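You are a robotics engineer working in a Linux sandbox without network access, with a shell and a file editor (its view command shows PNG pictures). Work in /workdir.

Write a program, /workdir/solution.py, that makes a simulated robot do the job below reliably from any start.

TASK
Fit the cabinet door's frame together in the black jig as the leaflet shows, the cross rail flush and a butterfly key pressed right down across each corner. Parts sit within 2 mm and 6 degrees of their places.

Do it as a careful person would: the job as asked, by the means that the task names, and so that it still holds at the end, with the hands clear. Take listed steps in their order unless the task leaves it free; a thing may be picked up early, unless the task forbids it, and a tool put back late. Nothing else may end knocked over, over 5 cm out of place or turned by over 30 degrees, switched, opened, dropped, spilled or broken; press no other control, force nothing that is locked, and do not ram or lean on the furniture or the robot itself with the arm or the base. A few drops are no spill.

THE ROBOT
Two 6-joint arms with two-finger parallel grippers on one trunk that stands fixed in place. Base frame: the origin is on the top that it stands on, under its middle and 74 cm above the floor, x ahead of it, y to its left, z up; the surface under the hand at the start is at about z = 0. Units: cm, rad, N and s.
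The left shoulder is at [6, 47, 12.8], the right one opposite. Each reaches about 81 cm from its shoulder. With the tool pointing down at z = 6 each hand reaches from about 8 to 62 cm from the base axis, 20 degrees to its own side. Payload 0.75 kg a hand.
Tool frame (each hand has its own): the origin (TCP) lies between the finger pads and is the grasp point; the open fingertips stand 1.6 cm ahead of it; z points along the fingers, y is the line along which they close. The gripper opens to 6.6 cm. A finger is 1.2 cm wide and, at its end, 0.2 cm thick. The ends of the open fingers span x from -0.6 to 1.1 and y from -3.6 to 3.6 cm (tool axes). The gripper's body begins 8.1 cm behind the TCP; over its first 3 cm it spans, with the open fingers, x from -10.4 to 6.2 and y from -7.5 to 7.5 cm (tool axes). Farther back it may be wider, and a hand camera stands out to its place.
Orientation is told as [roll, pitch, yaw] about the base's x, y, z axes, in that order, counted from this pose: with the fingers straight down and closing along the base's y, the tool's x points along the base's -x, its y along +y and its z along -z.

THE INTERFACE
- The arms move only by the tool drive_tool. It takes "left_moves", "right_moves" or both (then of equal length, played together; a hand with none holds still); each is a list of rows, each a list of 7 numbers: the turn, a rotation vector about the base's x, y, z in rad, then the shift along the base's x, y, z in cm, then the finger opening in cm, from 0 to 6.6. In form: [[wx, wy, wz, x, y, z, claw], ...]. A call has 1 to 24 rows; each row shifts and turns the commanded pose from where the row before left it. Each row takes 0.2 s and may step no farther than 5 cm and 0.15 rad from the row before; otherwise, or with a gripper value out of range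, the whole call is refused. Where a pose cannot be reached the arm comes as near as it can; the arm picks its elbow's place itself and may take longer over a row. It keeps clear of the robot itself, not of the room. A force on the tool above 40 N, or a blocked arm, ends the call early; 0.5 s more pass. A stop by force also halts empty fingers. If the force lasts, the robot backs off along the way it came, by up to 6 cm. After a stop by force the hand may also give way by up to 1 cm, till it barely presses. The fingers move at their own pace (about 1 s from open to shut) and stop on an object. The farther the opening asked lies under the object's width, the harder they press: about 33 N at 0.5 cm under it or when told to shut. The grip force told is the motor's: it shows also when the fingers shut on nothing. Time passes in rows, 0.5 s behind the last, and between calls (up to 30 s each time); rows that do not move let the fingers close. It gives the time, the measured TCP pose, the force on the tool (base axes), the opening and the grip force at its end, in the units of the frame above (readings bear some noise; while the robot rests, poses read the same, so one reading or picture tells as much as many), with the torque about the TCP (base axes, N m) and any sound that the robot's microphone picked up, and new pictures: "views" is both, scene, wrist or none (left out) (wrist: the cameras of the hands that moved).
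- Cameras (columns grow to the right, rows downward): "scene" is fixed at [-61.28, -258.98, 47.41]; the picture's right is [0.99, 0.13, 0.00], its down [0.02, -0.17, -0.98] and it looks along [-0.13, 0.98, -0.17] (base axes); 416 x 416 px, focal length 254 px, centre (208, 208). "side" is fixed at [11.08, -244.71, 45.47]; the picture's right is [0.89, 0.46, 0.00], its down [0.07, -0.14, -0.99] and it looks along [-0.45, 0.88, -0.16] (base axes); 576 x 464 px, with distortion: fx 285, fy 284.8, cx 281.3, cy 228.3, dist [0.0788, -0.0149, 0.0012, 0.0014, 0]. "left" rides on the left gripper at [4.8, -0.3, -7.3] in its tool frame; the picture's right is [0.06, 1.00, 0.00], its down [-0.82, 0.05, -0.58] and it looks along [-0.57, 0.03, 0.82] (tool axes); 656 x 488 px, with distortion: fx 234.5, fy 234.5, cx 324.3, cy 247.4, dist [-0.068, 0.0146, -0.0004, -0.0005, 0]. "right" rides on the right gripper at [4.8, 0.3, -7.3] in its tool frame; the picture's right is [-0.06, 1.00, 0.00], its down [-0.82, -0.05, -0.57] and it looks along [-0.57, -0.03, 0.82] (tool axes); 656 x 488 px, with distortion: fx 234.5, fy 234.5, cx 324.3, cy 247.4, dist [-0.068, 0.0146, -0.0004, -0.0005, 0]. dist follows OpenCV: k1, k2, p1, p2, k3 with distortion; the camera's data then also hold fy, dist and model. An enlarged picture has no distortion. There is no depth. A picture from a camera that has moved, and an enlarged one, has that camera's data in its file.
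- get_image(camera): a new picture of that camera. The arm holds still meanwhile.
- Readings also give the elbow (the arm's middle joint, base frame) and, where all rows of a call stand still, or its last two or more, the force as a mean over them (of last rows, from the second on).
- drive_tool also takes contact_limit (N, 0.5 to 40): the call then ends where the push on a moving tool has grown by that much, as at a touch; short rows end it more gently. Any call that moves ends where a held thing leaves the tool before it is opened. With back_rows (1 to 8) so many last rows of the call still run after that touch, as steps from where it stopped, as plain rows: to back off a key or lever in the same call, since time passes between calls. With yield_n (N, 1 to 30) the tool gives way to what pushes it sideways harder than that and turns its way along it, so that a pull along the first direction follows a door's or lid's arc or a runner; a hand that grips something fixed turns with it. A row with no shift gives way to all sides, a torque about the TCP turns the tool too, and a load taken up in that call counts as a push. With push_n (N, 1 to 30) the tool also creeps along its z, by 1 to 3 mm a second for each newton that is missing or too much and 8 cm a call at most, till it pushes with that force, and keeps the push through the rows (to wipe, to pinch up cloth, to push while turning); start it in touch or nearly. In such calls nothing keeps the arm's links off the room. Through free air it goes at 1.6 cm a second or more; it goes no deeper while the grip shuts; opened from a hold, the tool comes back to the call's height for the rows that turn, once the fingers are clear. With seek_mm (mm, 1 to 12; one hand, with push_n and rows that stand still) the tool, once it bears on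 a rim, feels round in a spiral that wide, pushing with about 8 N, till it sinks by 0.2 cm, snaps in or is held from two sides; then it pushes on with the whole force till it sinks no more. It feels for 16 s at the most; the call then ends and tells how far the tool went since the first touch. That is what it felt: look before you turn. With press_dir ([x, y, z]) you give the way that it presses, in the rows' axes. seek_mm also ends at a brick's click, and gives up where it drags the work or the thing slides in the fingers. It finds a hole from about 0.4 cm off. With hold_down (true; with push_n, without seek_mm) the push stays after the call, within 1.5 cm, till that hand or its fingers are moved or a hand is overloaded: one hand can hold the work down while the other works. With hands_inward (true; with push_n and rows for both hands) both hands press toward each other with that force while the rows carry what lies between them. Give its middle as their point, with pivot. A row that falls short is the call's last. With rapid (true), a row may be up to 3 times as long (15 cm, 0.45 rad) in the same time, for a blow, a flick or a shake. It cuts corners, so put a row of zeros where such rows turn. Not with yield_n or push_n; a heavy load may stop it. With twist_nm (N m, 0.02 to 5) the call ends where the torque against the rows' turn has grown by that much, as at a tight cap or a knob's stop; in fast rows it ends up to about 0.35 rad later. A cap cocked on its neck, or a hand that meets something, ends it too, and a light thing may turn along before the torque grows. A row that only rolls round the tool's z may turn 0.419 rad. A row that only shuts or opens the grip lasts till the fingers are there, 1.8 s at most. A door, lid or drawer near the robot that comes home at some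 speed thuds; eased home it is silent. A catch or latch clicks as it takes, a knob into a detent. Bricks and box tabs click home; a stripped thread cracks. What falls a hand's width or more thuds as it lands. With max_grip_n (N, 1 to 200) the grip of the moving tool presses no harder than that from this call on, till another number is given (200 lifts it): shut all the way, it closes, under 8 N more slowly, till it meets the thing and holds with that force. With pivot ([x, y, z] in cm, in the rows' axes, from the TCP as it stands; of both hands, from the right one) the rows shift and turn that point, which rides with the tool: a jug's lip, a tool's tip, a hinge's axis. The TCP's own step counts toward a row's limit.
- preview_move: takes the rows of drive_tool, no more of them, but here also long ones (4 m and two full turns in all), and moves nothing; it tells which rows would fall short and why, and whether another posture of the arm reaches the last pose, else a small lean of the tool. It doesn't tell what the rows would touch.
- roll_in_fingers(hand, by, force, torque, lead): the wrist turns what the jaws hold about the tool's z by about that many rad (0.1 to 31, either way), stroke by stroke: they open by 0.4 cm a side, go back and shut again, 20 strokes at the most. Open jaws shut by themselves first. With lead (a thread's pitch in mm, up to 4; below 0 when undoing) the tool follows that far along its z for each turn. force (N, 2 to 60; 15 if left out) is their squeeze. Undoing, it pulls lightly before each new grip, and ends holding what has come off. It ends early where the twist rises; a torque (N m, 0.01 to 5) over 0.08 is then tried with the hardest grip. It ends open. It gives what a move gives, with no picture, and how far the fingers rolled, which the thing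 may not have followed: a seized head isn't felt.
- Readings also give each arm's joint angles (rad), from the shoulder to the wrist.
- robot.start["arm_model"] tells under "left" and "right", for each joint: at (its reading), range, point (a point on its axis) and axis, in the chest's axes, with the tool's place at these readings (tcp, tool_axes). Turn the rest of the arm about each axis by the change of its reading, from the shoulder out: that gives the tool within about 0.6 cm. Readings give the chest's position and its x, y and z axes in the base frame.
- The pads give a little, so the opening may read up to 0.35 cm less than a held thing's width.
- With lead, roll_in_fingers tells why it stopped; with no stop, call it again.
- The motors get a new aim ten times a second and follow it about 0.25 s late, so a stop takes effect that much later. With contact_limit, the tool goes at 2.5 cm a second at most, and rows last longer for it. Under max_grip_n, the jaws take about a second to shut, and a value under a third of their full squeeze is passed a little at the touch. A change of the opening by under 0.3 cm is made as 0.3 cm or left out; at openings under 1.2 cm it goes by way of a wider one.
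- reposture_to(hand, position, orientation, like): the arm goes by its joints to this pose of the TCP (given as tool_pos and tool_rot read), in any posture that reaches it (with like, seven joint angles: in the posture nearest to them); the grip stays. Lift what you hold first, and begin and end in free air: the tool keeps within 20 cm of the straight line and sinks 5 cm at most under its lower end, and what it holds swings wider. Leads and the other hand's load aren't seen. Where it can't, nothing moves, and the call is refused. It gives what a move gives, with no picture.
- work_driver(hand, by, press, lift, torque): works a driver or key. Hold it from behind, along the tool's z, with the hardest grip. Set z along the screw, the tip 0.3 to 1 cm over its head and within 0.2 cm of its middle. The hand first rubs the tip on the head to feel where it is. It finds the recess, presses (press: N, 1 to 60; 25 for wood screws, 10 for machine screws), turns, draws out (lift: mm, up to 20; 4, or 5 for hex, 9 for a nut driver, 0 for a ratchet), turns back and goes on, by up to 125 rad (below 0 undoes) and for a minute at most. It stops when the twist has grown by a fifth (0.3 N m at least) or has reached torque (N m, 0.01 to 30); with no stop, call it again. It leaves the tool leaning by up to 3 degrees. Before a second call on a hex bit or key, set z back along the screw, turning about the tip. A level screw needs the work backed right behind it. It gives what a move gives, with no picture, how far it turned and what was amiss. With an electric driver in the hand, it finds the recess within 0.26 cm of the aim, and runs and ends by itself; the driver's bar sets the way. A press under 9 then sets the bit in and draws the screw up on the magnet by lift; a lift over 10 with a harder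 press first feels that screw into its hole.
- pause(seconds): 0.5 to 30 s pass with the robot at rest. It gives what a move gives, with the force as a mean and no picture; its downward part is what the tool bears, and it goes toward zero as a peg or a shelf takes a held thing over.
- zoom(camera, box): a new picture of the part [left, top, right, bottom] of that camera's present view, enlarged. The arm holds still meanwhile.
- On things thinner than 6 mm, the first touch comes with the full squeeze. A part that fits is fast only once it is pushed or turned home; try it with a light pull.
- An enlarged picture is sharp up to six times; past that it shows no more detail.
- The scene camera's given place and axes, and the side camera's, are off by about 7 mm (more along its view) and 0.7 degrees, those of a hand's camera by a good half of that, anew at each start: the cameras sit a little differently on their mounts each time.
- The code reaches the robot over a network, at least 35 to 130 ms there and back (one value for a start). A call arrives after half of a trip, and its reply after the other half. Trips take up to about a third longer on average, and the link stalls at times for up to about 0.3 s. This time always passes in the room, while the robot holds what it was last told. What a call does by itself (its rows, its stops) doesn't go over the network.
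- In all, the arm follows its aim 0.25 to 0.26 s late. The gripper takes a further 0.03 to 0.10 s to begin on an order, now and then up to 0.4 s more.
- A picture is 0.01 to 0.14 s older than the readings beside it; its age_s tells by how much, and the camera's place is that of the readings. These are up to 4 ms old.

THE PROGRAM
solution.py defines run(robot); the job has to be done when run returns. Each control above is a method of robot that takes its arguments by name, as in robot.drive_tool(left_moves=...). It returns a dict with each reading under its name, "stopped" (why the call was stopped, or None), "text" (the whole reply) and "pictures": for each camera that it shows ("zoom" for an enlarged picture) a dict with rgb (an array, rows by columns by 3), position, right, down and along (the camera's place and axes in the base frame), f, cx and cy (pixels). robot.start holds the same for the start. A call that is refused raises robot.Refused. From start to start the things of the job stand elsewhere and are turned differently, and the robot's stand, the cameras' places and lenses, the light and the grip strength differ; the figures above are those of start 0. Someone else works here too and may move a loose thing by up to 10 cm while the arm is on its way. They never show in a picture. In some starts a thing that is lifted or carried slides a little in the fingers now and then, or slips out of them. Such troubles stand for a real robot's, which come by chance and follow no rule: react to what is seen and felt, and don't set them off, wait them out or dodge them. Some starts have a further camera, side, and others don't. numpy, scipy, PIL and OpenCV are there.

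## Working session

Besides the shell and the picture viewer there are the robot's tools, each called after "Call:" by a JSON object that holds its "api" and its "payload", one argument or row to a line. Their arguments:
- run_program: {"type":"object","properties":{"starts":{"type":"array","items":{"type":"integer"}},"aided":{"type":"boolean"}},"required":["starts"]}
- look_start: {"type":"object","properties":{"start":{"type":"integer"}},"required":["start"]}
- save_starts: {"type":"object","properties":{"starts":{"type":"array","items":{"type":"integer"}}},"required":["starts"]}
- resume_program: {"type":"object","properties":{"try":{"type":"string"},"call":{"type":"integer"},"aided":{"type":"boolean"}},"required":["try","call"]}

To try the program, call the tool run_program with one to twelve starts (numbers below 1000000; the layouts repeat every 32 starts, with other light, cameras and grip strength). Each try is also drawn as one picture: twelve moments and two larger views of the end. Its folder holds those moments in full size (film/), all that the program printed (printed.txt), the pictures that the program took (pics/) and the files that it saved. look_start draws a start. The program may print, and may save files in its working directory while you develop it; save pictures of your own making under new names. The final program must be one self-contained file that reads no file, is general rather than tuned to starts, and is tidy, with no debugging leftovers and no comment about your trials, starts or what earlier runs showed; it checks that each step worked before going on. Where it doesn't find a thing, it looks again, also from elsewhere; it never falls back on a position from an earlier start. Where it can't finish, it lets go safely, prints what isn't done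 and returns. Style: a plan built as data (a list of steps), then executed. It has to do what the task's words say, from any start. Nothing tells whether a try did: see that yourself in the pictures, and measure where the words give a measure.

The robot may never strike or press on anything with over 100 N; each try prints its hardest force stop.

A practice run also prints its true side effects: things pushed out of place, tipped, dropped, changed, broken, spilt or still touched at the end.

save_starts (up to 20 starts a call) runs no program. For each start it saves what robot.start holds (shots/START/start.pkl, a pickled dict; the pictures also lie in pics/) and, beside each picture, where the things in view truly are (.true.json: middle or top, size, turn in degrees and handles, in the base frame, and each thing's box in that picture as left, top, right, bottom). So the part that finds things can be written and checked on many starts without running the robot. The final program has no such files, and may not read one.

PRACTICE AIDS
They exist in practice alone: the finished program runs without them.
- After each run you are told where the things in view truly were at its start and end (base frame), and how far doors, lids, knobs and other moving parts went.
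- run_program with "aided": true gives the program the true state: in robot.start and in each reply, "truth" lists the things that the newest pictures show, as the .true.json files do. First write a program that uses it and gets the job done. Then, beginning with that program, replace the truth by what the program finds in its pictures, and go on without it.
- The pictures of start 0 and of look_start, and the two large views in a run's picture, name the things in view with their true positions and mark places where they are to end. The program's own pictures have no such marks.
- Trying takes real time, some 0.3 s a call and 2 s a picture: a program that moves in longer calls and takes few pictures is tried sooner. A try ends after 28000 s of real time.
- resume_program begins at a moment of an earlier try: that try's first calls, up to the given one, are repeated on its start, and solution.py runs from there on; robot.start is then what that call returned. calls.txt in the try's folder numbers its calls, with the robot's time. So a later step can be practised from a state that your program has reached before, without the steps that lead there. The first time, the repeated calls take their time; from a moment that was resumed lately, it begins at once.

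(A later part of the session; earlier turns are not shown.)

```bash
cd /workdir && cat src/b_finding.py
```

```text
# ------------------------------------------------------------------------------- finding things

@dataclass
class Grip:
    yaw: float   # of the hand against the part
    span: float  # the part's width between the fingers
    slack: tuple = (0.4, 0.1, 0.4, 0.012, 0.08, 0.012)  # how it may shift and turn there
    cost: float = 0


@dataclass(eq=False)
class Kind:
    name: str
    shape: Shape
    count: int
    approach: tuple               # the stations on its way in, as (y, z) from its place
    grips: tuple                  # the first serves to fit it, the others only to lay it elsewhere
    grip_spots: tuple = (0,)      # where along it the fingers may hold it
    grip_height: float = 0.45     # of the fingertips over its underside
    turns: tuple = (0,)           # the turns about the vertical that leave it the same
    tight_way: float = np.pi / 2  # the direction in which its fit is the closest
    home: tuple = (0.18, 0.3)     # how far over its place it may be let go, at first and at last
    proud: float = 0              # how far it may stand out for a press to take it home
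    falls: tuple = tuple(box([0], (0, 0.1, -0.1, 0.22, -0.22), [0]))  # its turns after a fall


LOOSELY = (0.3, 0.3, 0.4, 0.1, 0.1, 0.1)
RAIL = Kind("long rail", mitred_shape(DOOR_Y, True), 2, ((0, 1.35),), (Grip(0, WIDTH),),
            grip_spots=(-1.3, 1.3, -3, 3, -5, 5))
# A side comes in from outside, just over the stops, so that its mitres push the rails into line.
SIDE = Kind("short side", mitred_shape(DOOR_X, False), 2, ((-0.35, 2.15), (-0.35, 1.5), (0, 1.35)),
            (Grip(0, WIDTH),), grip_spots=(0, -1.5, 1.5, -3, 3))
CROSS = Kind("cross rail", cross_shape(), 1, ((0, 2.15),), (Grip(0, 2.58),),
             grip_spots=(0, -1.5, 1.5, -3, 3), turns=(0, np.pi), tight_way=0, home=(0.18, 0.7),
             proud=1.1)
KEY = Kind("butterfly key", key_shape(), 4, ((0, 1.55),),
           (Grip(np.pi / 2, 3.0, (0.1, 0.4, 0.4, 0.15, 0.012, 0.03)), Grip(0, 1.35, LOOSELY, 0.4),
            Grip(np.pi / 2 + 0.5, 3.4, LOOSELY, 2), Grip(np.pi / 2 - 0.5, 3.4, LOOSELY, 2)),
           grip_height=1.1, turns=(0, np.pi), tight_way=0, home=(0.7, 0.8), proud=0.65,
           falls=tuple(box((0, 0.5, -0.5), (0, 0.4, -0.4), (0, 0.4, -0.4))))
KINDS = (RAIL, SIDE, CROSS, KEY)


@dataclass(eq=False)
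class Part:
    kind: Kind
    frame: np.ndarray

    @property
    def blocks(self):
        return placed_blocks(self.kind.shape.blocks, self.frame)

    @property
    def points(self):
        return apply(self.frame, self.kind.shape.points)


def distinct(parts):
    """The parts without those that overlap an earlier one."""
    kept = []
    for part in parts:
        taken = [planes for other in kept for planes in other.blocks]
        if (gap_to(taken, part.points) < 0.2).mean() < 0.4:
            kept.append(part)
    return kept


class TopView:
    """The table from above, merged from the views that look the most steeply down on each spot."""

    def __init__(self, views, low, high):
        self.grid, self.views = Grid(low, high, TABLE_Z + THICKNESS, 0.2), views
        total, weights = 0, 1e-9
        for view in views:
            colours, shown = self.grid.paint(view)
            weight = (shown * unit(view.eye - self.grid.points)[..., 2] ** 12)[..., None]
            total, weights = total + colours * weight, weights + weight
        shown = weights[..., 0] > 1e-4
        bare = shown & (gap_to([OVER_JIG], self.grid.points) > 1)
        colours = total / weights
        colours[~shown] = usual = np.median(colours[bare], axis=0)
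        table = cv2.medianBlur(np.where(bare[..., None], colours, usual).astype(np.uint8), 101)
        red, green, blue = np.log((colours + 10) / (table + 10.0)).astype(np.float32).transpose(2, 0, 1)
        self.light = (red + green + blue) / 3
        self.red = 2 * red - green - blue
        self.white = np.log(colours.min(2) + 10).astype(np.float32)

    def spots(self, likeness, outlines, yaws, least):
        """Scores and poses, best first, at which outlines enclose a patch of high likeness."""
        radius = norm(np.vstack(outlines), axis=1).max() + 1.5
        best, turns = np.zeros((2, *likeness.shape))
        for yaw in yaws:
            inside = self.grid.stencil(outlines, yaw, radius)
            around = cv2.dilate(inside, np.ones((9, 9))) - inside
            scores = cv2.filter2D(likeness, -1, inside / inside.sum() - around / around.sum(),
                                  borderType=cv2.BORDER_CONSTANT)
            turns, best = np.where(scores > best, yaw, turns), np.maximum(scores, best)
        while best.max() > least:
            cell = np.unravel_index(best.argmax(), best.shape)
            yield best[cell], level(*self.grid.points[cell][:2], TABLE_Z, turns[cell])
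            best[norm(self.grid.points - self.grid.points[cell], axis=2) < 2.5] = 0

    def spots_of(self, kind, least, scale=1.0, doubtful=False):
        """Where the wood and the outline of a kind show. doubtful cells count neither way."""
        if kind.shape.pale:
            likeness = np.where(doubtful, np.float32(0.4), np.clip(self.light / 0.3, 0, 1))
        else:
            likeness = np.clip(self.red / 0.3, 0, 1) * (self.light < 0.05) * (self.red < 0.6)
        yaws = np.arange(0, 2 * np.pi / len(kind.turns), 0.08 if kind.shape.pale else 0.12)
        return self.spots(likeness, [scale * top for top in kind.shape.tops], yaws, least)

    def flat_parts(self, barred):
        """The parts that lie flat on the table outside the barred blocks, the surest first."""
        candidates = []
        for kind in KINDS:
            spots = (spot for spot in self.spots_of(kind, 0.4) if gap_to(barred, spot[1][:3, 3] + UP) > 0)
            for score, frame in itertools.islice(spots, 8):
                points = Part(kind, frame).points[::5]
                view = max(self.views, key=lambda view: (
                    view.shows(points) * unit(view.eye - points)[:, 2] ** 2).sum())
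                seen = fit(kind.shape, frame, [view], (1, 1, 0.1, 0.01, 0.01, 0.1), (0.8, 0.5, 0.3, 0.2))
                if seen.score > 0.65 and score * seen.score > 0.44:
                    candidates.append((score * seen.score, Part(kind, seen.frame)))
        return [part for _, part in sorted(candidates, key=lambda candidate: -candidate[0])]

    def fallen_parts(self, kind, views, known):
        """The parts of a kind that lie in any way, on the table or on the known things, as views
        from different sides show them; the surest first."""
        eye, shape, candidates = self.views[0].eye, kind.shape, []
        screens = [*JIG.blocks, *(planes for part in known for planes in part.blocks)]
        solid = [TABLE, *JIG.blocks, *placed_blocks(screens, pose(UP * (POCKET_FLOOR - THICKNESS)))]
        doubtful = hidden_by(screens, self.grid.points.reshape(-1, 3), eye).reshape(self.light.shape)
        for _, spot in itertools.islice(self.spots_of(kind, 0.2, 1.06, doubtful), 8):
            sight = spot[:3, 3] + THICKNESS * UP - eye
            for top, fall in itertools.product((0.3, 1.5, 2.7, 3.8), kind.falls):
                start = (level(*(eye + sight * (top - eye[2]) / sight[2]), yaw_of(spot))
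                         @ pose(turn=fall) @ pose(-shape.height * UP))
                seen = fit(shape, start, views, (1, 1, 1, 0.2, 0.2, 0.2), (1, 0.7, 0.5), screens)
                if seen.score > 0.6:
                    seen = fit(shape, seen.frame, views, (1, 1, 1, 0.2, 0.2, 0.2), (0.3, 0.2, 0.2), screens)
                    part = Part(kind, seen.frame)
                    if (seen.score > 0.7 and seen.count > 0.5 * len(shape.points)
                            and gap_to(solid, part.points).min() > -0.3):
                        candidates.append((seen.score, part))
        return [part for _, part in sorted(candidates, key=lambda candidate: -candidate[0])]

    def tall_things(self):
        """Blocks around the leaflet, found by its white foot behind the jig, and the red sleeve."""
        edge = np.clip((self.white - np.roll(self.white, 6, axis=1)) / 0.15, -1, 1)
        feet = self.spots(edge, [rectangle((0, 1.2), (-21, 21))], np.arange(-0.3, 0.3, 0.02), 0.5)
        feet = (frame for _, frame in feet if 12.6 < frame[0, 3] < 25)
        wedge = block([(x, y, z) for x, z in ((-1, 0), (12.5, 27), (20, 0)) for y in (-22.5, 22.5)])
        sleeves = self.spots(np.clip(self.red / 0.4 - 1, 0, 1), [circle(2.1)], [0], 0.4)
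        return ([wedge @ inv(frame) for frame in itertools.islice(feet, 1)]
                + [upright(circle(3.2), 0, 8) @ inv(frame) for _, frame in sleeves])
```

```bash
cd /workdir && cat src/c_arm.py
```

```text
# ------------------------------------------------------------------------------------------ arm

OPEN = 6.6
REACH = 45  # at which the shoulder's sag and friction are given; they grow with it
SAG = np.array([0, -0.018, -0.013, 0, 0, 0])  # a joint's lag under the arm's weight
SAG_GAIN = np.array([0.6, 0.9, 0.4, 0.4, 0.3, 0.4])
FRICTION = np.array([0.004, 0.011, 0.009, 0.002, 0.002, 0.002])  # a joint's lag behind its aim
STIFFNESS = 25000  # of the big joints, in N cm per rad
MOST_TRIM = np.array([0.3, 0.3, 0, 0, 0, 0.03])  # by which the wrist is aimed past its goal
# Spread of the calibration: base shift and turn, joint offsets, camera shift and turn.
CALIBRATION_SPREAD = np.array([5, 5, 2, 0.003, 0.003, 0.3, 0.001, 0.02, 0.02, 0.07, 0.07, 0.07,
                               0.4, 0.4, 0.6, 0.01, 0.01, 0.01])
AMPLE_PLAY, LEAST_PLAY = 0.07, 0.02  # to a joint's limit: where the arm works, and on its way


def wrist_of(tool):
    return tool[..., :3, 3] - 20 * tool[..., :3, 2]


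class Arm:
    """One arm: its kinematics, its calibration against the jig, and its moves."""

    def __init__(self, robot, side):
        self.robot, self.side = robot, side
        start, used = robot.start, [0, 1, 3, 4, 5, 6]
        model, chest = start["arm_model"][side], np.array(start["chest position"])
        self.zero, self.limits = np.array(model["at"])[used], np.array(model["range"])[used]
        self.axes = unit(np.array(model["axis"])[used])
        self.sense = np.sign(self.axes[0, 2])
        self.pivots = np.array(model["point"])[used] + chest
        self.tool_at_zero = pose(model["tcp"] + chest, rotvec(np.transpose(model["tool_axes"])))
        self.joints, self.opening = self.zero, OPEN
        self.read(start)
        self.aim, self.sag = self.joints, SAG.copy()
        self.trim, self.pushed, self.idle_force = np.zeros(6), 0.0, 0.0
        self.mount = inv(self.chain(self.joints)[0]) @ camera_pose(start["pictures"][side])
        self.base, self.calibration, self.sightings = np.eye(4), np.zeros(18), []
        self.mishaps = []  # poses of the tool at which something went wrong

    # Kinematics

    def chain(self, joints):
        """The tool's pose in the base frame as the robot reads it, and its Jacobian."""
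        turns = pose(turn=self.axes * (joints - self.zero)[..., None])
        turns[..., :3, 3] = self.pivots - dot(turns[..., :3, :3], self.pivots[:, None])
        links = np.stack(list(itertools.accumulate(np.moveaxis(turns, -3, 0), np.matmul)), -3)
        axes = dot(links[..., :3, :3], self.axes[:, None])
        pivots = dot(links[..., :3, :3], self.pivots[:, None]) + links[..., :3, 3]
        tool = links[..., -1, :, :] @ self.tool_at_zero
        jacobian = np.concatenate([np.cross(axes, tool[..., None, :3, 3] - pivots), axes], -1)
        return tool, jacobian.swapaxes(-1, -2)

    def joints_for(self, target, joints):
        """Invert the chain, starting from the joints given."""
        for _ in range(25):
            tool, jacobian = self.chain(joints)
            flipped = jacobian.swapaxes(-1, -2)
            change = np.linalg.solve(flipped @ jacobian + 1e-6 * np.eye(6),
                                     flipped @ step_between(tool, target)[..., None])[..., 0]
            joints = joints + change / np.maximum(1, abs(change).max(-1, keepdims=True) / 0.3)
            if abs(change).max() < 1e-6:
                break
        return joints

    def tool(self, joints=None, calibration=None):
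        """The tool's true pose in the world."""
        joints = self.joints if joints is None else joints
        calibration = self.calibration if calibration is None else calibration
        return self.base @ twist(calibration[:6]) @ self.chain(joints + calibration[6:12])[0]

    def camera(self, joints, calibration=None):
        calibration = self.calibration if calibration is None else calibration
        return self.tool(joints, calibration) @ self.mount @ twist(calibration[12:])

    @property
    def origin(self):
        """The base frame in the world."""
        return self.base @ twist(self.calibration[:6])

    @property
    def shoulder(self):
        return apply(self.origin, self.pivots[1])[0]

    @property
    def rest(self):
        """A pose of the tool that is high up and out of the other arm's way."""
        outwards = pose(self.pivots[1], 0.8 * np.sign(self.pivots[1, 1]) * UP)
        return self.origin @ outwards @ pose((27, 0, 19)) @ DOWN

    def solve(self, goals):
        """Joints for true poses of the tool, and the play that they leave to their limits."""
        targets = inv(self.origin) @ goals
        wrist = wrist_of(targets) - self.pivots[1]
        bearing = np.arctan2(wrist[..., 1], wrist[..., 0])
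        seed = np.zeros(bearing.shape + (6,)) + (0, 0.3, 1.5, 0, 1.3, 0)
        seed[..., 0], seed[..., 5] = self.sense * bearing, self.sense * wrap(bearing - yaw_of(targets))
        joints = self.joints_for(targets, seed)
        reached = norm(step_between(self.chain(joints)[0], targets), axis=-1) < 0.01
        joints = joints - self.calibration[6:12]
        play = np.minimum(joints - self.limits[:, 0], self.limits[:, 1] - joints).min(-1)
        play = np.min([play, (joints[..., 2] - 0.4) / 3, (joints[..., 4] - 0.1) / 2], axis=0)
        return joints, np.where(reached, play, -1)

    def learn(self, view, seen):
        """Recalibrate, given where the jig appears in a view. Like postures count the most."""
        covariance = inv(seen.information + np.diag([0.1] * 3 + [30] * 3))
        self.sightings.append((view.joints, inv(seen.frame) @ view.camera, covariance))
        joints, cameras, covariances = map(np.array, zip(*self.sightings))
        doubt = 0.01 + 0.05 * np.minimum(norm(joints - view.joints, axis=1), 1)
        floor = np.diag([1, 1, 1] + [0.003] * 3) * doubt[:, None, None] ** 2
        weights = inv(np.linalg.cholesky(covariances + floor))

        def misfit(calibration):
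            errors = untwist(self.camera(joints, calibration) @ inv(cameras))
            return np.r_[dot(weights, errors[:, None]).ravel(), calibration / CALIBRATION_SPREAD]

        self.calibration = least_squares(misfit, self.calibration, x_scale=CALIBRATION_SPREAD,
                                         loss="soft_l1", f_scale=3).x
        view.refresh()

    # Readings and pictures

    def read(self, reply):
        turn = Rotation.from_euler("xyz", reply[self.side + "_tool_rot"]).as_rotvec()
        self.joints = self.joints_for(pose(reply[self.side + "_tool_pos"], turn) @ DOWN,
                                      np.array(reply[self.side + "_joint angles"])[[0, 1, 3, 4, 5, 6]])
        self.width = reply[self.side + "_grip_width"]
        self.force = reply[self.side + "_contact_force"][2]

    @property
    def give(self):
        """By how much the tool yields to each newton from below."""
        return np.square(self.chain(self.joints)[1][2]).sum() / STIFFNESS

    @property
    def push(self):
        """How hard the tool bears down. Friction can feign that in the force as read and in the
        way that the tool has failed to make, so both have to tell of it."""
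        return min(self.force - self.idle_force + 1, self.pushed / self.give)

    def look(self):
        view = View(self, self.robot.get_image(camera=self.side)["pictures"][self.side])
        self.joints = view.joints
        return view

    def zoom(self, view, points):
        """An enlarged picture of the part of a view that holds the points."""
        size = np.array(view.image.shape[1::-1])
        pixels = np.clip(view.project(points), 0, size)
        half = np.maximum(np.ptp(pixels, axis=0) / 2 + 10, size / 10)
        middle = np.clip((pixels.min(0) + pixels.max(0)) / 2, half, size - half)
        corners = np.clip([middle - half, middle + half], 0, size).astype(int)
        reply = self.robot.zoom(camera=self.side, box=corners.ravel().tolist())
        return View(self, reply["pictures"]["zoom"])

    # Moves

    def drive(self, aims, **options):
        """Lead the joints' aims through a list."""
        tools = self.chain(np.vstack([self.aim, aims]))[0]
        rows = []
        for step in step_between(tools[:-1], tools[1:]):
            count = int(max(norm(step[:3]) / 4.5, norm(step[3:]) / 0.14)) + 1
            rows += [[*map(float, np.roll(step, 3) / count), float(self.opening)]] * count
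        for first in range(0, len(rows), 24):
            moves = {self.side + "_moves": rows[first:first + 24]}
            reply = self.robot.drive_tool(**moves, **options)
            self.read(reply)
            if reply["stopped"] or "out of reach" in reply["text"]:
                self.aim = self.joints
                self.mishaps.append(self.tool(aims[-1]))
                raise Trouble(f"the {self.side} arm was stopped ({reply['stopped']})")
        self.aim = aims[-1]

    def take_command(self):
        """Give the arm a pose outright, so that the aim which rows count from is known."""
        goal = raised(self.chain(self.joints)[0], 1)
        angles = Rotation.from_matrix((goal @ DOWN)[:3, :3]).as_euler("xyz")
        self.read(self.robot.reposture_to(hand=self.side, position=goal[:3, 3].tolist(),
                                          orientation=angles.tolist(),
                                          like=np.insert(self.joints, 2, 0).tolist()))
        self.aim = self.joints_for(goal, self.joints)

    def burden(self, joints):
        """By what factor the sag and the friction of each joint have grown."""
        burden = np.ones(joints.shape)
        burden[..., 1] = abs(self.chain(joints)[1][..., 2, 1]) / REACH
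        return burden

    def follow(self, path, trend=0):
        """Go through free air along a list of joint values, leading each joint by its sag and its
        friction, ready to go on by trend. Where the joints end up tells more about the sag."""
        trail = np.vstack([self.joints, path])
        lead = np.tanh((np.diff(trail, axis=0) + trend) / 0.002)
        burden = self.burden(path)
        aims = path + burden * (self.sag + FRICTION * lead)
        self.drive([*aims, aims[-1]])
        self.trim, self.pushed, self.idle_force = np.zeros(6), 0.0, np.clip(self.force, 0, 5)
        way = np.round(lead[-1]) * ((self.joints - trail[-2]) * lead[-1] > 0.001)
        lag = (self.aim - self.joints) / burden[-1] - self.sag
        lag -= np.where(way, way * FRICTION, np.clip(lag, -FRICTION, FRICTION))
        self.sag = np.clip(self.sag + SAG_GAIN * lag, SAG - 0.025, SAG + 0.025)

    def relax(self):
        """Take the strain out of the arm, so that it doesn't spring when it is set free."""
        self.drive([self.joints + self.burden(self.joints) * self.sag] * 2)

    def creep(self, miss, sink, wiggle=None):
        """A small step: down by sink, and sideways to make up for a miss. That is left to the
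        wrist, which hardly sticks. A wiggle goes from there to either side and back. The way
        down that the tool fails to make adds up in pushed: it bears on something."""
        jacobian, height = self.chain(self.joints + self.calibration[6:12])[1], self.tool()[2, 3]

        def by_wrist(step):
            wanted = (*step[:2] @ self.origin[:2, :2], step[5])
            return np.r_[0, 0, 0, np.linalg.solve(jacobian[[0, 1, 5], 3:], wanted)]

        self.trim = np.clip(self.trim + 0.5 * miss, -MOST_TRIM, MOST_TRIM)
        aim = np.r_[self.aim[:3], (self.joints + self.sag)[3:]] + by_wrist(miss + self.trim)
        aim += np.linalg.solve(jacobian, (0, 0, -sink - jacobian[2] @ (aim - self.aim), 0, 0, 0))
        if wiggle is None:
            self.drive([aim, aim])
        else:
            swings = (0.5, 1, 1, 0.5, 0, -0.5, -1, -1, -0.5, 0, 0)
            self.drive(aim + np.outer(swings, by_wrist(wiggle)))
        self.pushed = max(0, self.pushed + sink + self.tool()[2, 3] - height)

    def miss(self, goal, held):
        """The step that takes a frame which rides on the tool to a goal."""
        return step_between(self.tool() @ held, goal)

    def close_in(self, goal, held):
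        """Come down most of the way to a goal below, which sets the sticky joints going."""
        for share in (0.7, 0.5):
            above = -self.miss(goal, held)[2]
            if above > 0.6:
                heights = share * above - np.array([0, 1.5])
                (here, below), play = self.solve(raised(goal, heights) @ inv(held))
                if play.min() < 0:
                    raise NoWay(f"the {self.side} arm is at the end of its reach")
                self.follow(here[None], below - here)

    def lower(self, goal, held, within, lever):
        """Creep down to a goal, or to a touch just above it, and on until it is met sideways, also
        at a lever's distance."""
        for _ in range(16):
            miss = self.miss(goal, held)
            down = -miss[2] < (0.12 if self.push < 6 else 0.5)
            if down and np.hypot(norm(miss[:2]), lever * miss[5]) < within:
                break
            if self.push > 16:
                raise Trouble(f"something is under the {self.side} hand")
            self.creep(miss, 0 if down else min(-0.7 * miss[2], 0.4))

    def line(self, start, goal, pull=0.0):
        """Poses from start to goal that swing the wrist about the shoulder, drawn in by pull."""
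        turned = np.diff(self.solve(np.array([start, goal]))[0], axis=0)[0] * self.sense
        wrists = wrist_of(np.array([start, goal])) - self.shoulder
        radii, bearings = np.hypot(*wrists.T[:2]), np.arctan2(wrists[:, 1], wrists[:, 0])
        swing, spin = turned[0], turned[0] - turned[5]
        swing += wrap(bearings[1] - bearings[0] - swing)
        spin += wrap(yaw_of(goal) - yaw_of(start) - spin)
        lean = rotvec(level(0, 0, 0, -spin) @ goal @ inv(start))
        length = norm([swing * radii.mean(), np.ptp(radii) + 2 * abs(pull), np.ptp(wrists[:, 2])])
        count = int(max(length / 2.5, (abs(spin) + norm(lean)) / 0.1)) + 2
        share = np.arange(1, count + 1) / count
        share -= np.sin(2 * np.pi * share) / (4 * np.pi)
        radius = np.interp(share, (0, 1), radii) - pull * np.sin(np.pi * share)
        bearing = bearings[0] + swing * share
        frames = pose(turn=np.outer(share * spin, UP)) @ pose(turn=np.outer(share, lean)) @ start
        wrists = self.shoulder + radius[:, None] * np.c_[np.cos(bearing), np.sin(bearing), 0 * share]
        frames[:, :3, 3] += wrists - wrist_of(frames)
        frames[:, 2, 3] = np.interp(share, (0, 1), (start[2, 3], goal[2, 3]))
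        return frames

    def route(self, start, goal, points, obstacles, lowest):
        """Joints along a way that keeps points of the tool's frame off the obstacles, and between
        its ends above the height lowest, or None."""
        ends = np.array([start, goal])
        margins = np.minimum(0.8, gaps_to(obstacles, apply(ends, points)).min((1, 2)) - 0.1)
        bottoms = apply(ends, points)[..., 2].min(1)
        for height, pull in itertools.product((lowest, 4, 10, 22), (0, 6, -6, 12, -12, 20)):
            stations = [start, *raised(ends, np.maximum(height - bottoms, 0)), goal]
            legs = [self.line(a, b, p) for a, b, p in zip(stations, stations[1:], (0, pull, 0))
                    if p or not np.allclose(a, b)]
            frames = np.vstack(legs or [[goal]])
            if all(gaps_to(obstacles, apply(frames, points)).min((1, 2)) > margins):
                path, play = self.solve(frames)
                if play[len(play) // 4:].min() > 0 and play.min() > -0.5 and play[-1] > LEAST_PLAY:
                    return path
        return None

    def lift(self, height):
        """Go straight up, as far as the arm reaches."""
        path, play = self.solve(raised(self.tool(), np.linspace(0, height, int(height / 1.2) + 2)))
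        self.follow(path[1:][play[1:] > -0.02] if play[1] > -0.02 else self.joints[None])

    def grip(self, opening):
        self.opening = opening
        try:
            self.drive([self.aim] * 2)
        except Trouble:
            self.take_command()

    def viewpoints(self, target, distance, turn, slant):
        """Poses within reach, turned from straight down, that show target. The first are those
        that lean outwards by slant."""
        away = target - self.shoulder
        lean, way = np.array(box(np.arange(0, 1.1, 0.1), (0, 1, -1, 2, -2, np.pi))).T
        heading = np.arctan2(away[1], away[0]) + way
        leans = pose(target, lean[:, None] * np.c_[np.sin(heading), -np.cos(heading), 0 * lean])
        goals = leans @ pose(turn=turn) @ DOWN @ pose((-2, 0, -distance))
        goals = goals[np.argsort(abs(lean - slant) + 0.15 * abs(way))]
        return goals[self.solve(goals)[1] > AMPLE_PLAY]
```

```bash
cd /workdir && cat src/d_job.py
```

```text
# ------------------------------------------------------------------------------------- the bench

# The room that the robot keeps its arms out of, in the base frame: around its post and shoulders.
ROBOT_BLOCKS = [block(box((-13, 4), (-8, 8), (0, 100)))] + [
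    upright(circle(radius) + (6, y), 0, height)
    for y in (47, -47) for radius, height in ((12.2, 9), (10.8, 24))]
LEANS = np.arange(-5, 6) * 0.15
OPEN_HAND = hand_points(OPEN)
JIG_FLOOR = box([0], (0, 5, -5), [0])  # spots where a part can change hands
HOVER = 4.2  # of the lowest point of hand or load, while the camera measures


@dataclass(eq=False)
class Slot:
    name: str
    kind: Kind
    frame: np.ndarray
    sits_in: tuple = ()  # the slots whose parts hold it, if the jig doesn't

    @property
    def places(self):
        return [self.frame @ level(0, 0, 0, turn) for turn in self.kind.turns]

    def has(self, part, proud=0.0):
        """Whether a part is in this place, as far as a camera can tell, or that much above it."""
        errors = part.points - apply(np.array(self.places), part.kind.shape.points)
        errors[..., 2] -= np.clip(errors[..., 2], -0.2, proud)
        worst = np.maximum(norm(errors[..., :2], axis=2), abs(errors[..., 2])).max(1)
        return part.kind is self.kind and worst.min() < 0.32


@dataclass
class Move:
    cost: float
    part: Part
    arm: Arm
    grip: Grip
    grasp: np.ndarray  # the tool's pose in the part's frame
    goal: np.ndarray


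def hovering(frame):
    return raised(frame, HOVER - frame[2, 3])


def grasps_of(kind, grip):
    """Poses of the tool in a part's frame."""
    spot, flip, lean = np.array(box(kind.grip_spots, (0, np.pi), LEANS)).T
    tips = pose(np.c_[spot, 0 * spot, kind.grip_height + 0.55 * abs(np.sin(lean))],
                np.outer(grip.yaw + flip, UP))
    return tips @ pose(turn=np.outer(lean, (0, 1, 0))) @ DOWN @ pose(-TIP)


class Bench:
    """The arms, and what is known of the things on the table."""

    def __init__(self, robot):
        self.arms = [Arm(robot, side) for side in ("left", "right")]
        self.working = list(self.arms)
        self.fixed, self.loose, self.fitted = [], [], {}
        self.handled, self.surveys = None, 0

    def part_blocks(self, but=None):
        parts = [part for part in (*self.loose, *self.fitted.values()) if part is not but]
        return [planes for part in parts for planes in part.blocks]

    def obstacles(self, arm, but=None):
        return [*placed_blocks(ROBOT_BLOCKS, arm.origin), *self.fixed, *self.part_blocks(but)]

    # Getting about

    def travel(self, arm, goal, load=None):
        """Take a hand to a pose, with the other arm out of the way. load is in the tool's frame."""
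        for other in [other for other in self.working if other is not arm]:
            self.park(other)
        self.working = [arm]
        self.go(arm, goal, load)

    def go(self, arm, goal, load=None):
        """Go directly, or else by way of the arm's resting pose."""
        points = np.vstack([OPEN_HAND, *([load.points[::6]] if load else [])])
        for stops in ([arm.tool(), goal], [arm.tool(), arm.rest, goal]):
            paths = [arm.route(start, end, points, self.obstacles(arm), 4 if load else 9)
                     for start, end in zip(stops, stops[1:])]
            if all(path is not None for path in paths):
                return arm.follow(np.vstack(paths))
        raise NoWay(f"the {arm.side} arm finds no way")

    def park(self, arm):
        self.go(arm, arm.rest)
        self.working = [other for other in self.working if other is not arm]

    def look_at(self, arm, target, distance, turn=(0, 0, 0), slant=0):
        goals = arm.viewpoints(np.array(target, float), distance, turn, slant)
        gaps = gap_to(self.obstacles(arm), apply(goals, OPEN_HAND)).min(1)
        for goal in goals[gaps > 1.5][:5]:
            with contextlib.suppress(NoWay):
                self.travel(arm, goal)
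                return arm.look()
        raise NoWay(f"the {arm.side} arm finds no place to look from")

    # Getting to know the table

    def find_jig(self):
        arm = self.arms[0]
        for y in (0, -22, 22):
            target = np.array([32, y, 2.3])
            for _ in range(3):
                score, jig = spot_jig(self.look_at(arm, target, 30), target)
                if score < 0.42:
                    break
                if norm(jig[:2, 3] - target[:2]) < 10:
                    for each in self.arms:
                        each.base = inv(jig)
                    self.fixed = FURNITURE
                    return
                target[:2] = jig[:2, 3]
        raise Trouble("the jig is not to be seen")

    def calibrate(self, arm):
        for distance, turn in ((29, (0, 0, 0)), (22, (-0.25, 0, 0.7)), (24, (0, 0, 1.5)),
                               (16, (0, 0, 0)), (22, (0.25, 0, -0.7)), (24, (0, 0, -1.5))):
            view = self.look_at(arm, (-1, 0, 1), distance, turn)
            guess = np.eye(4) if arm.sightings else spot_jig(view, JIG.height * UP)[1]
            seen = fit(JIG, guess, [view], (3, 3, 3, 0.1, 0.1, 0.1),
                       (2.5, 1.8, 1.2, 0.8, 0.5, 0.3, 0.2, 0.1))
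            if seen.score > 0.5:
                arm.learn(view, seen)
        if len(arm.sightings) < 4:
            raise Trouble(f"the {arm.side} hand's camera does not make out the jig")

    def pair_of_views(self, arm, target, distance, yaw):
        """A steep view and a slanting one. Where they show the jig, it recalibrates the arm."""
        views = []
        for slant in (0, 0.8):
            views.append(self.look_at(arm, target, distance, (0, 0, yaw), slant))
            seen = fit(JIG, np.eye(4), views[-1:], (0.3, 0.3, 0.3, 0.01, 0.01, 0.01),
                       (0.8, 0.5, 0.3, 0.2, 0.1), self.part_blocks())
            if seen.score > 0.6 and seen.count > 100:
                arm.learn(views[-1], seen)
        return views

    def survey(self):
        """Find the loose parts, each time from other angles."""
        views, yaw = [], (0, 0.6, -0.6)[self.surveys % 3]
        self.surveys += 1
        for arm in self.arms:
            if len(arm.sightings) < 4:
                self.calibrate(arm)
            for x, y in ((49, 8), (29, 8), (10, 12), (10, 28), (29, 33), (49, 33), (49, 60), (29, 60),
                         (10, 66)):
                target = apply(arm.origin, (x, y * np.sign(arm.pivots[1, 1]), 0))[0]
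                turn = (0, 0.3, 0) if x < 15 else (0, 0, yaw)
                with contextlib.suppress(NoWay):
                    views.append(self.look_at(arm, target, 31, turn))
        corners = apply(self.arms[0].origin, box((-4, 70), (-78, 60), [0]))
        top = TopView(views, corners.min(0), corners.max(0))
        self.fixed = [*FURNITURE, *top.tall_things()]
        self.loose = []
        self.note(top.flat_parts([OVER_JIG, *self.fixed]))
        if self.handled:
            self.search(self.handled.kind, self.handled.frame[:3, 3], yaw)
        for kind in KINDS:
            if sum(part.kind is kind for part in self.loose) < self.wanted(kind):
                self.search(kind, np.zeros(3), yaw + 0.3)

    def search(self, kind, spot, yaw):
        """Look closely around a spot, for parts that lie tilted or on top of something."""
        arm = min(self.arms, key=lambda arm: norm(arm.shoulder - spot))
        known = [*self.fitted.values(), *(part for part in self.loose if part.kind is not kind)]
        with contextlib.suppress(NoWay):
            views = self.pair_of_views(arm, (spot[0] - 2, spot[1], 1), 24, yaw)
            self.note(TopView(views[:1], spot - 24, spot + 24).fallen_parts(kind, views, known))
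            for slot in SLOTS:
                if slot.kind is kind and slot not in self.fitted:
                    self.note(self.entered(kind, slot.frame, views))

    def entered(self, kind, place, views):
        """The part, if any, that the views show in a place or part of the way in."""
        screens = [*JIG.blocks, *(planes for part in self.fitted.values() for planes in part.blocks)]
        seen = max((fit(kind.shape, raised(place, height), views, (0.2, 0.2, 0.3, 0.1, 0.1, 0.03),
                        (0.4, 0.3, 0.2, 0.1), screens) for height in (0, 0.5, 1)),
                   key=lambda seen: seen.score)
        off = untwist(inv(place) @ seen.frame)
        there = seen.score > 0.62 and seen.count > 40 and norm(off[:2]) < 0.45 and off[2] > -0.35
        return [Part(kind, seen.frame)] * bool(there)

    def note(self, found):
        """Take in newly found parts, which come before those known already."""
        parts = distinct([*self.fitted.values(), *found, *self.loose])
        parts = [part for part in parts if part not in self.fitted.values()]
        self.loose = [part for kind in KINDS
                      for part in [part for part in parts if part.kind is kind][:self.wanted(kind)]]

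    def wanted(self, kind):
        return kind.count - sum(slot.kind is kind for slot in self.fitted)

    # Choosing

    def grasp_costs(self, arm, grasps, frame, opening, but=None):
        """What speaks against each grasp of a part that lies at frame; infinite if it can't be."""
        tools = raised(frame @ grasps, np.array([[0], [HOVER - frame[2, 3]]]))
        play, things = arm.solve(tools)[1].min(0), [*self.fixed, *self.part_blocks(but)]
        gap = gap_to(flattened(things, 5), apply(tools, hand_points(opening))).min((0, 2))
        room = gap_to(placed_blocks(ROBOT_BLOCKS, arm.origin), apply(tools, OPEN_HAND)).min((0, 2))
        costs = (4 * tilt_of(tools[0] @ DOWN) ** 2 + 0.1 * abs((grasps @ pose(TIP))[:, 0, 3])
                 + 10 * np.maximum(0.22 - play, 0) + 3 * np.maximum(0.7 - gap, 0)
                 + 8 * np.maximum(0.3 - room, 0))
        for mishap in arm.mishaps:
            distance = norm(step_between(tools[0], mishap) / (4, 4, 8, 0.3, 0.3, 0.3), axis=1)
            costs += 2 * np.exp(-distance)
        return np.where((play > AMPLE_PLAY) & (gap > 0.2) & (room > -1), costs, np.inf)

    def costs_at(self, kind, frame, but=None):
        """The costs of grasps by arm, grip and grasp."""
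        return np.array([[self.grasp_costs(arm, grasps_of(kind, grip), frame, grip.span + 1.2, but)
                          + grip.cost for grip in kind.grips] for arm in self.arms])

    def choose(self, slot):
        """The next move towards filling a slot: into it, or else to a spot within better reach.
        A part that lies on something else goes first."""
        kind = slot.kind
        parts = [part for part in self.loose if part.kind is kind]
        parts = [part for part in parts if part.frame[2, 3] > TABLE_Z + 0.4] or parts
        if not parts:
            raise Trouble(f"no {kind.name} is to be seen")
        taking = np.array([self.costs_at(kind, part.frame, part) for part in parts])
        goals = slot.places
        laying = [self.costs_at(kind, raised(goal, kind.home[0] - 0.1)) for goal in goals]
        for costs in laying:
            costs[:, 1:] = np.inf
        fitting, shoulders = np.min(laying, axis=0), [arm.shoulder for arm in self.arms]
        for frame in itertools.islice(self.free_spots(kind, shoulders, JIG_FLOOR), 150):
            if (taking + np.min(laying, axis=0)).min() <= taking.min() + fitting.min() + 1.5:
                break
            costs = self.costs_at(kind, frame)
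            goals.append(frame)
            laying.append(costs + 1 + (costs + fitting).min())
        costs = np.array([taking + costs for costs in laying])
        for index in np.argsort(costs, axis=None)[:min(np.isfinite(costs).sum(), 30)]:
            goal, part, arm, grip, grasp = np.unravel_index(index, costs.shape)
            move = Move(costs.flat[index], parts[part], self.arms[arm], kind.grips[grip],
                        grasps_of(kind, kind.grips[grip])[grasp], goals[goal])
            if self.has_route(move):
                return move
        raise Trouble(f"no hand can take the {kind.name} to its place")

    def has_route(self, move):
        points = np.vstack([OPEN_HAND, Part(move.part.kind, inv(move.grasp)).points[::6]])
        ends = [hovering(frame) @ move.grasp for frame in (move.part.frame, move.goal)]
        return move.arm.route(*ends, points, self.obstacles(move.arm, move.part), 4) is not None

    def free_spots(self, kind, near, also=()):
        """Poses in which a part can lie clear, on the table or at the spots also, in the order of
        their distance from the farthest of the points near."""
        arm = self.arms[0]
        obstacles = flattened(self.obstacles(arm), 20)
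        table = apply(arm.origin, box(np.arange(15, 51, 5), np.arange(-55, 56, 5), [0]))
        spots = [*((x, y, TABLE_Z) for x, y, _ in table if abs(y) < 42), *also]
        for spot in sorted(spots, key=lambda spot: norm(np.subtract(spot, near), axis=1).max()):
            for yaw in np.arange(4 * (3 - len(kind.turns))) * np.pi / 4:
                frame = level(*spot, yaw)
                if gap_to(obstacles, Part(kind, raised(frame, 0.1)).points).min() > 1:
                    yield frame


KEY_X, KEY_Y = DOOR_X / 2 - KEY_INSET, DOOR_Y / 2 - KEY_INSET
FAR_RAIL = Slot("far rail", RAIL, level(7.5, 0, 0, np.pi / 2))
NEAR_RAIL = Slot("near rail", RAIL, level(-7.5, 0, 0, -np.pi / 2))
LEFT_SIDE = Slot("left side", SIDE, level(0, 11, 0, np.pi))
RIGHT_SIDE = Slot("right side", SIDE, level(0, -11, 0, 0))
SLOTS = [
    FAR_RAIL, NEAR_RAIL, LEFT_SIDE, RIGHT_SIDE,
    Slot("cross rail", CROSS, level(0, 0, 0, 0), (FAR_RAIL, NEAR_RAIL)),
    Slot("far left key", KEY, level(KEY_X, KEY_Y, POCKET_FLOOR, -np.pi / 4), (FAR_RAIL, LEFT_SIDE)),
    Slot("near left key", KEY, level(-KEY_X, KEY_Y, POCKET_FLOOR, np.pi / 4), (NEAR_RAIL, LEFT_SIDE)),
    Slot("far right key", KEY, level(KEY_X, -KEY_Y, POCKET_FLOOR, np.pi / 4), (FAR_RAIL, RIGHT_SIDE)),
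    Slot("near right key", KEY, level(-KEY_X, -KEY_Y, POCKET_FLOOR, -np.pi / 4), (NEAR_RAIL, RIGHT_SIDE)),
]
```

```bash
cd /workdir && cat src/e_fitting.py src/f_plan.py
```

```text
# -------------------------------------------------------------------------------------- fitting

class Joiner(Bench):
    """Takes the parts to their places."""

    def __init__(self, robot):
        super().__init__(robot)
        self.load, self.grip = None, None  # the part that is held, in the tool's frame, and how
        self.stuck = set()

    # Picking up

    def locate(self, arm, part):
        views, screens = [arm.look()], [*JIG.blocks, *self.part_blocks(part)]
        seen, *shifted = (
            fit(part.kind.shape, part.frame @ pose((shift, 0, 0)), views, (1, 1, 0.3, 0.02, 0.02, 0.1),
                (1.2, 0.8, 0.5, 0.3, 0.2, 0.1), screens) for shift in (0, 2.2, -2.2, 4.4, -4.4))
        if seen.score < max(0.65, *((other.score - 0.15) * (other.count > 40) for other in shifted)):
            raise Trouble(f"the {part.kind.name} is no longer where it was")
        part.frame = seen.frame

    def holds(self, arm):
        return arm.opening == 0 and abs(arm.width - self.grip.span + 0.1) < 0.3

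    def take(self, move):
        arm, part, kind = move.arm, move.part, move.part.kind
        held, clear = inv(move.grasp), kind.shape.height + 0.5 - kind.grip_height
        arm.opening, self.handled = move.grip.span + 1.4, None
        self.travel(arm, raised(part.frame, clear + 3) @ inv(held))
        self.locate(arm, part)
        arm.close_in(raised(part.frame, clear), held)
        arm.lower(raised(part.frame, clear), held, 0.3, 3)
        self.locate(arm, part)
        arm.lower(raised(part.frame, clear), held, 0.3, 3)
        arm.lower(part.frame, held, 0.15, 3)
        self.handled, self.grip = part, move.grip
        arm.grip(0)
        if not self.holds(arm):
            arm.grip(move.grip.span + 1.4)
            raise Trouble(f"the fingers have missed the {kind.name}")
        self.loose.remove(part)
        self.load = Part(kind, held)
        arm.lift(max(HOVER - part.frame[2, 3], 3))
        self.measure_load(arm)

    # Measuring

    def measure_load(self, arm, also=()):
        """Find how the load sits in the fingers. Gives the views, which show the points also."""
        kind, views = self.load.kind, [arm.look()]
        if not self.holds(arm):
            raise Trouble(f"the {kind.name} has slipped out")
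        start, margin = views[0].tool @ self.load.frame, 0.25
        if kind is KEY:
            around = apply(start, box((-2, 2), (-1.4, 1.4), (-0.8, 2.2)))
            views.append(arm.zoom(views[0], np.vstack([around, *also])))
            margin = -0.1  # its ends, right at the pads, tell how far off it is
        kept = fit(kind.shape, start, views[-1:], self.grip.slack, (0.12, 0.1, 0.07), margin=margin)
        kept.score += 0.04
        slid = [fit(kind.shape, raised(start, -way), views[-1:], self.grip.slack,
                    (0.5, 0.3, 0.2, 0.1, 0.07), margin=margin) for way in (0, 0.5, -0.7)]
        seen = max(kept, *slid, key=lambda seen: seen.score)
        if seen.score < 0.5:
            raise Trouble(f"the {kind.name} has shifted in the fingers")
        self.load.frame = inv(views[0].tool) @ seen.frame
        return views

    def gauge(self, arm, slot, goal):
        """Measure the load and its place from one pose of the camera. Gives that place."""
        views = self.measure_load(arm, apply(goal, box((-2.5, 2.5), (-2.5, 2.5), [1.2])))
        own = Part(self.load.kind, views[0].tool @ self.load.frame).blocks
        jig = fit(JIG, np.eye(4), views[:1], (0.12, 0.12, 0.12, 0.004, 0.004, 0.004),
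                  (0.5, 0.3, 0.2, 0.1), own + self.part_blocks()).frame
        if not slot.sits_in:
            return jig @ goal
        ends = apply(goal, np.outer((1, -1), (slot.kind.shape.points[:, 0].max(), 0, 0)))
        for holder in slot.sits_in:
            part = self.fitted[holder]
            seen = fit(part.kind.shape, jig @ part.frame, views, (0.1, 0.1, 0.05, 0.003, 0.003, 0.005),
                       (0.3, 0.2, 0.15, 0.08), own + JIG.blocks + self.part_blocks(part))
            end = norm(apply(inv(holder.frame), ends)[:, :2] * (1, 0.5), axis=1).argmin()
            ends[end] = apply(seen.frame @ inv(holder.frame), ends[end])[0]
        along = ends[0] - ends[1]
        return level(*ends.mean(0), np.arctan2(along[1], along[0]))

    # Putting down

    def settle(self, arm, kind, held, place, approach, home):
        """Lower a frame that rides on the tool to its place, wiggling it where it catches. Tells
        whether it has come to bear within home of it."""
        lever = 0.7 * kind.shape.points[:, 0].max()
        stations = [place @ pose((0, y, z)) for y, z in approach]
        arm.close_in(stations[0], held)
        for station in stations:
            arm.lower(station, held, 0.08 if station is stations[-1] else 0.15, lever)
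        arm.pushed, wiggles, stalls = min(arm.pushed, 0.2), 0, 0
        for _ in range(40):
            miss = arm.miss(place, held)
            low = -miss[2] < np.interp(wiggles, (2, 8), home)
            if low and (arm.pushed > 0.3 or arm.push > 4):
                return True
            if -miss[2] < approach[-1][1] - 0.65:
                miss[:2] = miss[5] = arm.trim[:] = 0  # it has entered, and its place guides it
            if low or arm.push < 3.5:
                arm.creep(miss, max(0.25, 2 * arm.give))
            elif stalls < 12:
                way = yaw_of(place) + kind.tight_way + 1.2 * (wiggles - wiggles // 3)
                wiggle = np.array([np.cos(way), np.sin(way), 0, 0, 0, 0])
                if wiggles % 3 == 2:
                    wiggle = np.array([0, 0, 0, 0, 0, 1 / max(lever, 4)])
                arm.creep(miss, 1.2 * arm.give * (arm.push < 10), min(0.25 + 0.04 * stalls, 0.6) * wiggle)
                wiggles += 1
                stalls += arm.miss(place, held)[2] < miss[2] + 0.15
            else:
                break
        return False

    def carry_to(self, arm, goal):
        self.travel(arm, hovering(goal) @ inv(self.load.frame), self.load)

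    def let_go(self, arm):
        """Open the fingers and draw them up."""
        arm.relax()
        self.handled.frame = arm.tool() @ self.load.frame
        arm.grip(self.grip.span + 1.2)
        self.load = None
        arm.lift(3.5)

    def set_down(self, arm, goal):
        self.carry_to(arm, goal)
        self.measure_load(arm)
        self.settle(arm, self.load.kind, self.load.frame, goal, ((0, 0.8),), (0.3, 0.6))
        self.let_go(arm)
        part = self.handled
        part.frame = level(*part.frame[:2, 3], goal[2, 3], yaw_of(part.frame))
        self.loose.append(part)

    def seat(self, arm, slot, goal):
        kind = slot.kind
        for _ in range(4):
            self.carry_to(arm, goal)
            place = self.gauge(arm, slot, goal)
            if self.settle(arm, kind, self.load.frame, place, kind.approach, kind.home):
                self.let_go(arm)
                return place
            arm.lift(2.5)
        raise Trouble(f"the {slot.name} does not go in")

    def press(self, arm, part, place, grasp):
        """Press a part right down with the fingertips, towards its higher end. While it catches
        on a rim, they drag it to and fro."""
        kind, lie = part.kind, inv(place) @ part.frame
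        slope = np.clip(lie[0, 0] * lie[2, 0] / 0.05, -1, 1)
        place = place @ pose((1.5 * max(kind.grip_spots) * slope, 0, 0))
        tool, opening = place @ grasp, kind.grips[0].span / 2 + 0.1
        tips = apply(tool, np.vstack([finger_corners(opening, side)[:4] for side in (1, -1)]))
        contact = np.average(tips, axis=0, weights=np.exp((tips[:, 2].min() - tips[:, 2]) / 0.03))
        tool[:3, 3] += place[:3, 3] + UP * kind.shape.height - contact
        held, over = inv(tool) @ place, raised(place, kind.proud + 0.2)
        arm.grip(opening)
        arm.close_in(over, held)
        arm.lower(over, held, 0.2, 1)
        ways = list(yaw_of(place) + np.pi / 2 + np.arange(8) * np.pi / 3)
        for _ in range(22):
            miss = arm.miss(place, held)
            if arm.push > 6 and -miss[2] > 0.45 and ways:
                way = ways.pop(0)
                wiggle = 0.5 * np.array([np.cos(way), np.sin(way), 0, 0, 0, 0])
                arm.creep(0 * miss, arm.give * (arm.push < 10), wiggle)
            elif arm.push < 18:
                arm.creep(miss * (arm.push < 6), np.clip(5 * arm.give, 0.3, 0.7))
        arm.lift(3)

    # Checking

    def inspect(self, arm, slots):
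        """Measure the fitted parts anew, those of slots at least. Strike out any not in place."""
        arm.opening, confirmed = OPEN, set()
        for yaw in (0, 0.7, -0.7):
            middle = np.mean([slot.frame[:3, 3] for slot in slots], axis=0)
            views = self.pair_of_views(arm, middle / 2 + (-3, 0, 1), 21, yaw)
            shown = [slot for slot, part in self.fitted.items() if all(
                view.shows(part.points).mean() > 0.5 for view in views)]
            confirmed |= {slot for slot in shown if self.confirm(slot, views)}
            slots = [slot for slot in self.fitted if slot in (*slots, *shown) and slot not in confirmed]
            if not slots:
                return
        for slot in slots:
            self.handled = self.fitted.pop(slot)
        raise Trouble(f"the {slots[-1].name} is not in its place")

    def confirm(self, slot, views):
        part, shape = self.fitted[slot], slot.kind.shape
        near, far = (fit(shape, part.frame, views, (0.2, 0.2, 0.4, 0.04, 0.04, 0.02), radii,
                         [*JIG.blocks, *self.part_blocks(part)])
                     for radii in ((0.3, 0.2, 0.1), (1.2, 0.8, 0.5, 0.3, 0.2, 0.1)))
        seen = far if far.score > near.score + 0.05 else near
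        if seen.score < 0.6 or not slot.has(Part(slot.kind, seen.frame)):
            return False
        part.frame = level(*seen.frame[:2, 3], slot.frame[2, 3], yaw_of(seen.frame))
        return True

    # Steps

    def install(self, slot):
        for part in self.loose:
            if slot.has(part, 0 if slot in self.stuck else slot.kind.proud):
                return self.finish(slot, part)
        self.stuck.discard(slot)
        for _ in range(3):
            move = self.choose(slot)
            self.take(move)
            if slot.has(Part(slot.kind, move.goal)):
                place = self.seat(move.arm, slot, move.goal)
                if slot.kind.proud:
                    entered = self.entered(slot.kind, place, [move.arm.look()])
                    if not entered:
                        raise Trouble(f"the {slot.name} has not stayed in")
                    self.press(move.arm, entered[0], place, move.grasp)
                self.fitted[slot] = Part(slot.kind, move.goal)
                return self.inspect(move.arm, [slot])
            self.set_down(move.arm, move.goal)
        raise Trouble(f"the {slot.kind.name} stays out of reach")

    def finish(self, slot, part):
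        """Go on with a part that is found to have entered its place. Should that not take it
        home, it counts as stuck and is taken out the next time."""
        self.stuck.add(slot)
        self.loose.remove(part)
        self.fitted[slot] = Part(part.kind, slot.frame)
        grasps, over = grasps_of(part.kind, part.kind.grips[0]), raised(slot.frame, THICKNESS)
        costs = np.array([self.grasp_costs(arm, grasps, over, 2) for arm in self.arms])
        hand, grasp = np.unravel_index(costs.argmin(), costs.shape)
        arm = self.arms[hand]
        if part.kind.proud:
            self.travel(arm, hovering(slot.frame) @ grasps[grasp])
            self.press(arm, part, slot.frame, grasps[grasp])
        self.inspect(arm, [slot])

    def check_all(self):
        self.inspect(self.working[0], list(self.fitted))

    def free_hands(self):
        """Lay down what is held, open the fingers and raise them."""
        for arm in self.working:
            arm.mishaps.append(arm.tool())
            arm.take_command()
            if self.load:
                self.handled.frame = arm.tool() @ self.load.frame
                entered = any(slot.has(self.handled, slot.kind.proud) for slot in SLOTS)
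                if self.holds(arm) and not entered:
                    with contextlib.suppress(Trouble):
                        self.put_away(arm)
            self.load = None
            arm.grip(max(arm.opening, min(arm.width + 1.2, OPEN)))
            arm.lift(np.clip(10 - arm.tool()[2, 3], 0, 6))
            arm.opening = OPEN

    def put_away(self, arm):
        """Lay the load on a free spot of the table, or failing that on whatever is under it."""
        part, grasps = self.handled, inv(self.load.frame)[None]
        arm.lift(2)
        for frame in self.free_spots(part.kind, [part.frame[:3, 3], arm.shoulder]):
            if self.grasp_costs(arm, grasps, frame, self.grip.span + 1.2)[0] < 2.5:
                with contextlib.suppress(NoWay):
                    self.carry_to(arm, frame)
                    break
        for _ in range(60):
            if arm.push < 6:
                arm.creep(np.zeros(6), 0.4)
        self.let_go(arm)

    def clear_hands(self):
        for arm in self.working:
            self.park(arm)


# ----------------------------------------------------------------------------------------- plan

@dataclass(eq=False)
class Step:
    name: str
    action: object  # a method of Joiner
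    slot: Slot = None


FREE_HANDS = Step("free the hands", Joiner.free_hands)
SURVEY = Step("look over the table", Joiner.survey)
CLEAR_HANDS = Step("take the hands clear", Joiner.clear_hands)
PLAN = [
    FREE_HANDS,
    Step("find the jig", Joiner.find_jig),
    SURVEY,
    *(Step(f"fit the {slot.name}", Joiner.install, slot) for slot in SLOTS),
    Step("check the whole frame", Joiner.check_all),
    CLEAR_HANDS,
]
MOST_SETBACKS = 6  # in any one step


def run(robot):
    """Work through the plan. After a setback, free the hands, look again and carry on."""
    joiner, done, setbacks = Joiner(robot), set(), dict.fromkeys(PLAN, 0)

    def to_do():
        return [step for step in PLAN if step not in done and step.slot not in joiner.fitted]

    while to_do() and setbacks[to_do()[0]] < MOST_SETBACKS:
        step = to_do()[0]
        try:
            if step.slot:
                step.action(joiner, step.slot)
            else:
                step.action(joiner)
                done.add(step)
        except (Trouble, robot.Refused) as trouble:
            print(f"Setback in '{step.name}': {trouble}")
            setbacks[step] += 1
            done -= {FREE_HANDS, SURVEY}
    if not to_do():
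        print("The frame is fitted together.")
        return
    print("Not done:", "; ".join(step.name for step in to_do() if step not in (FREE_HANDS, SURVEY)))
    for step in (FREE_HANDS, CLEAR_HANDS):
        with contextlib.suppress(Trouble, robot.Refused):
            step.action(joiner)
```

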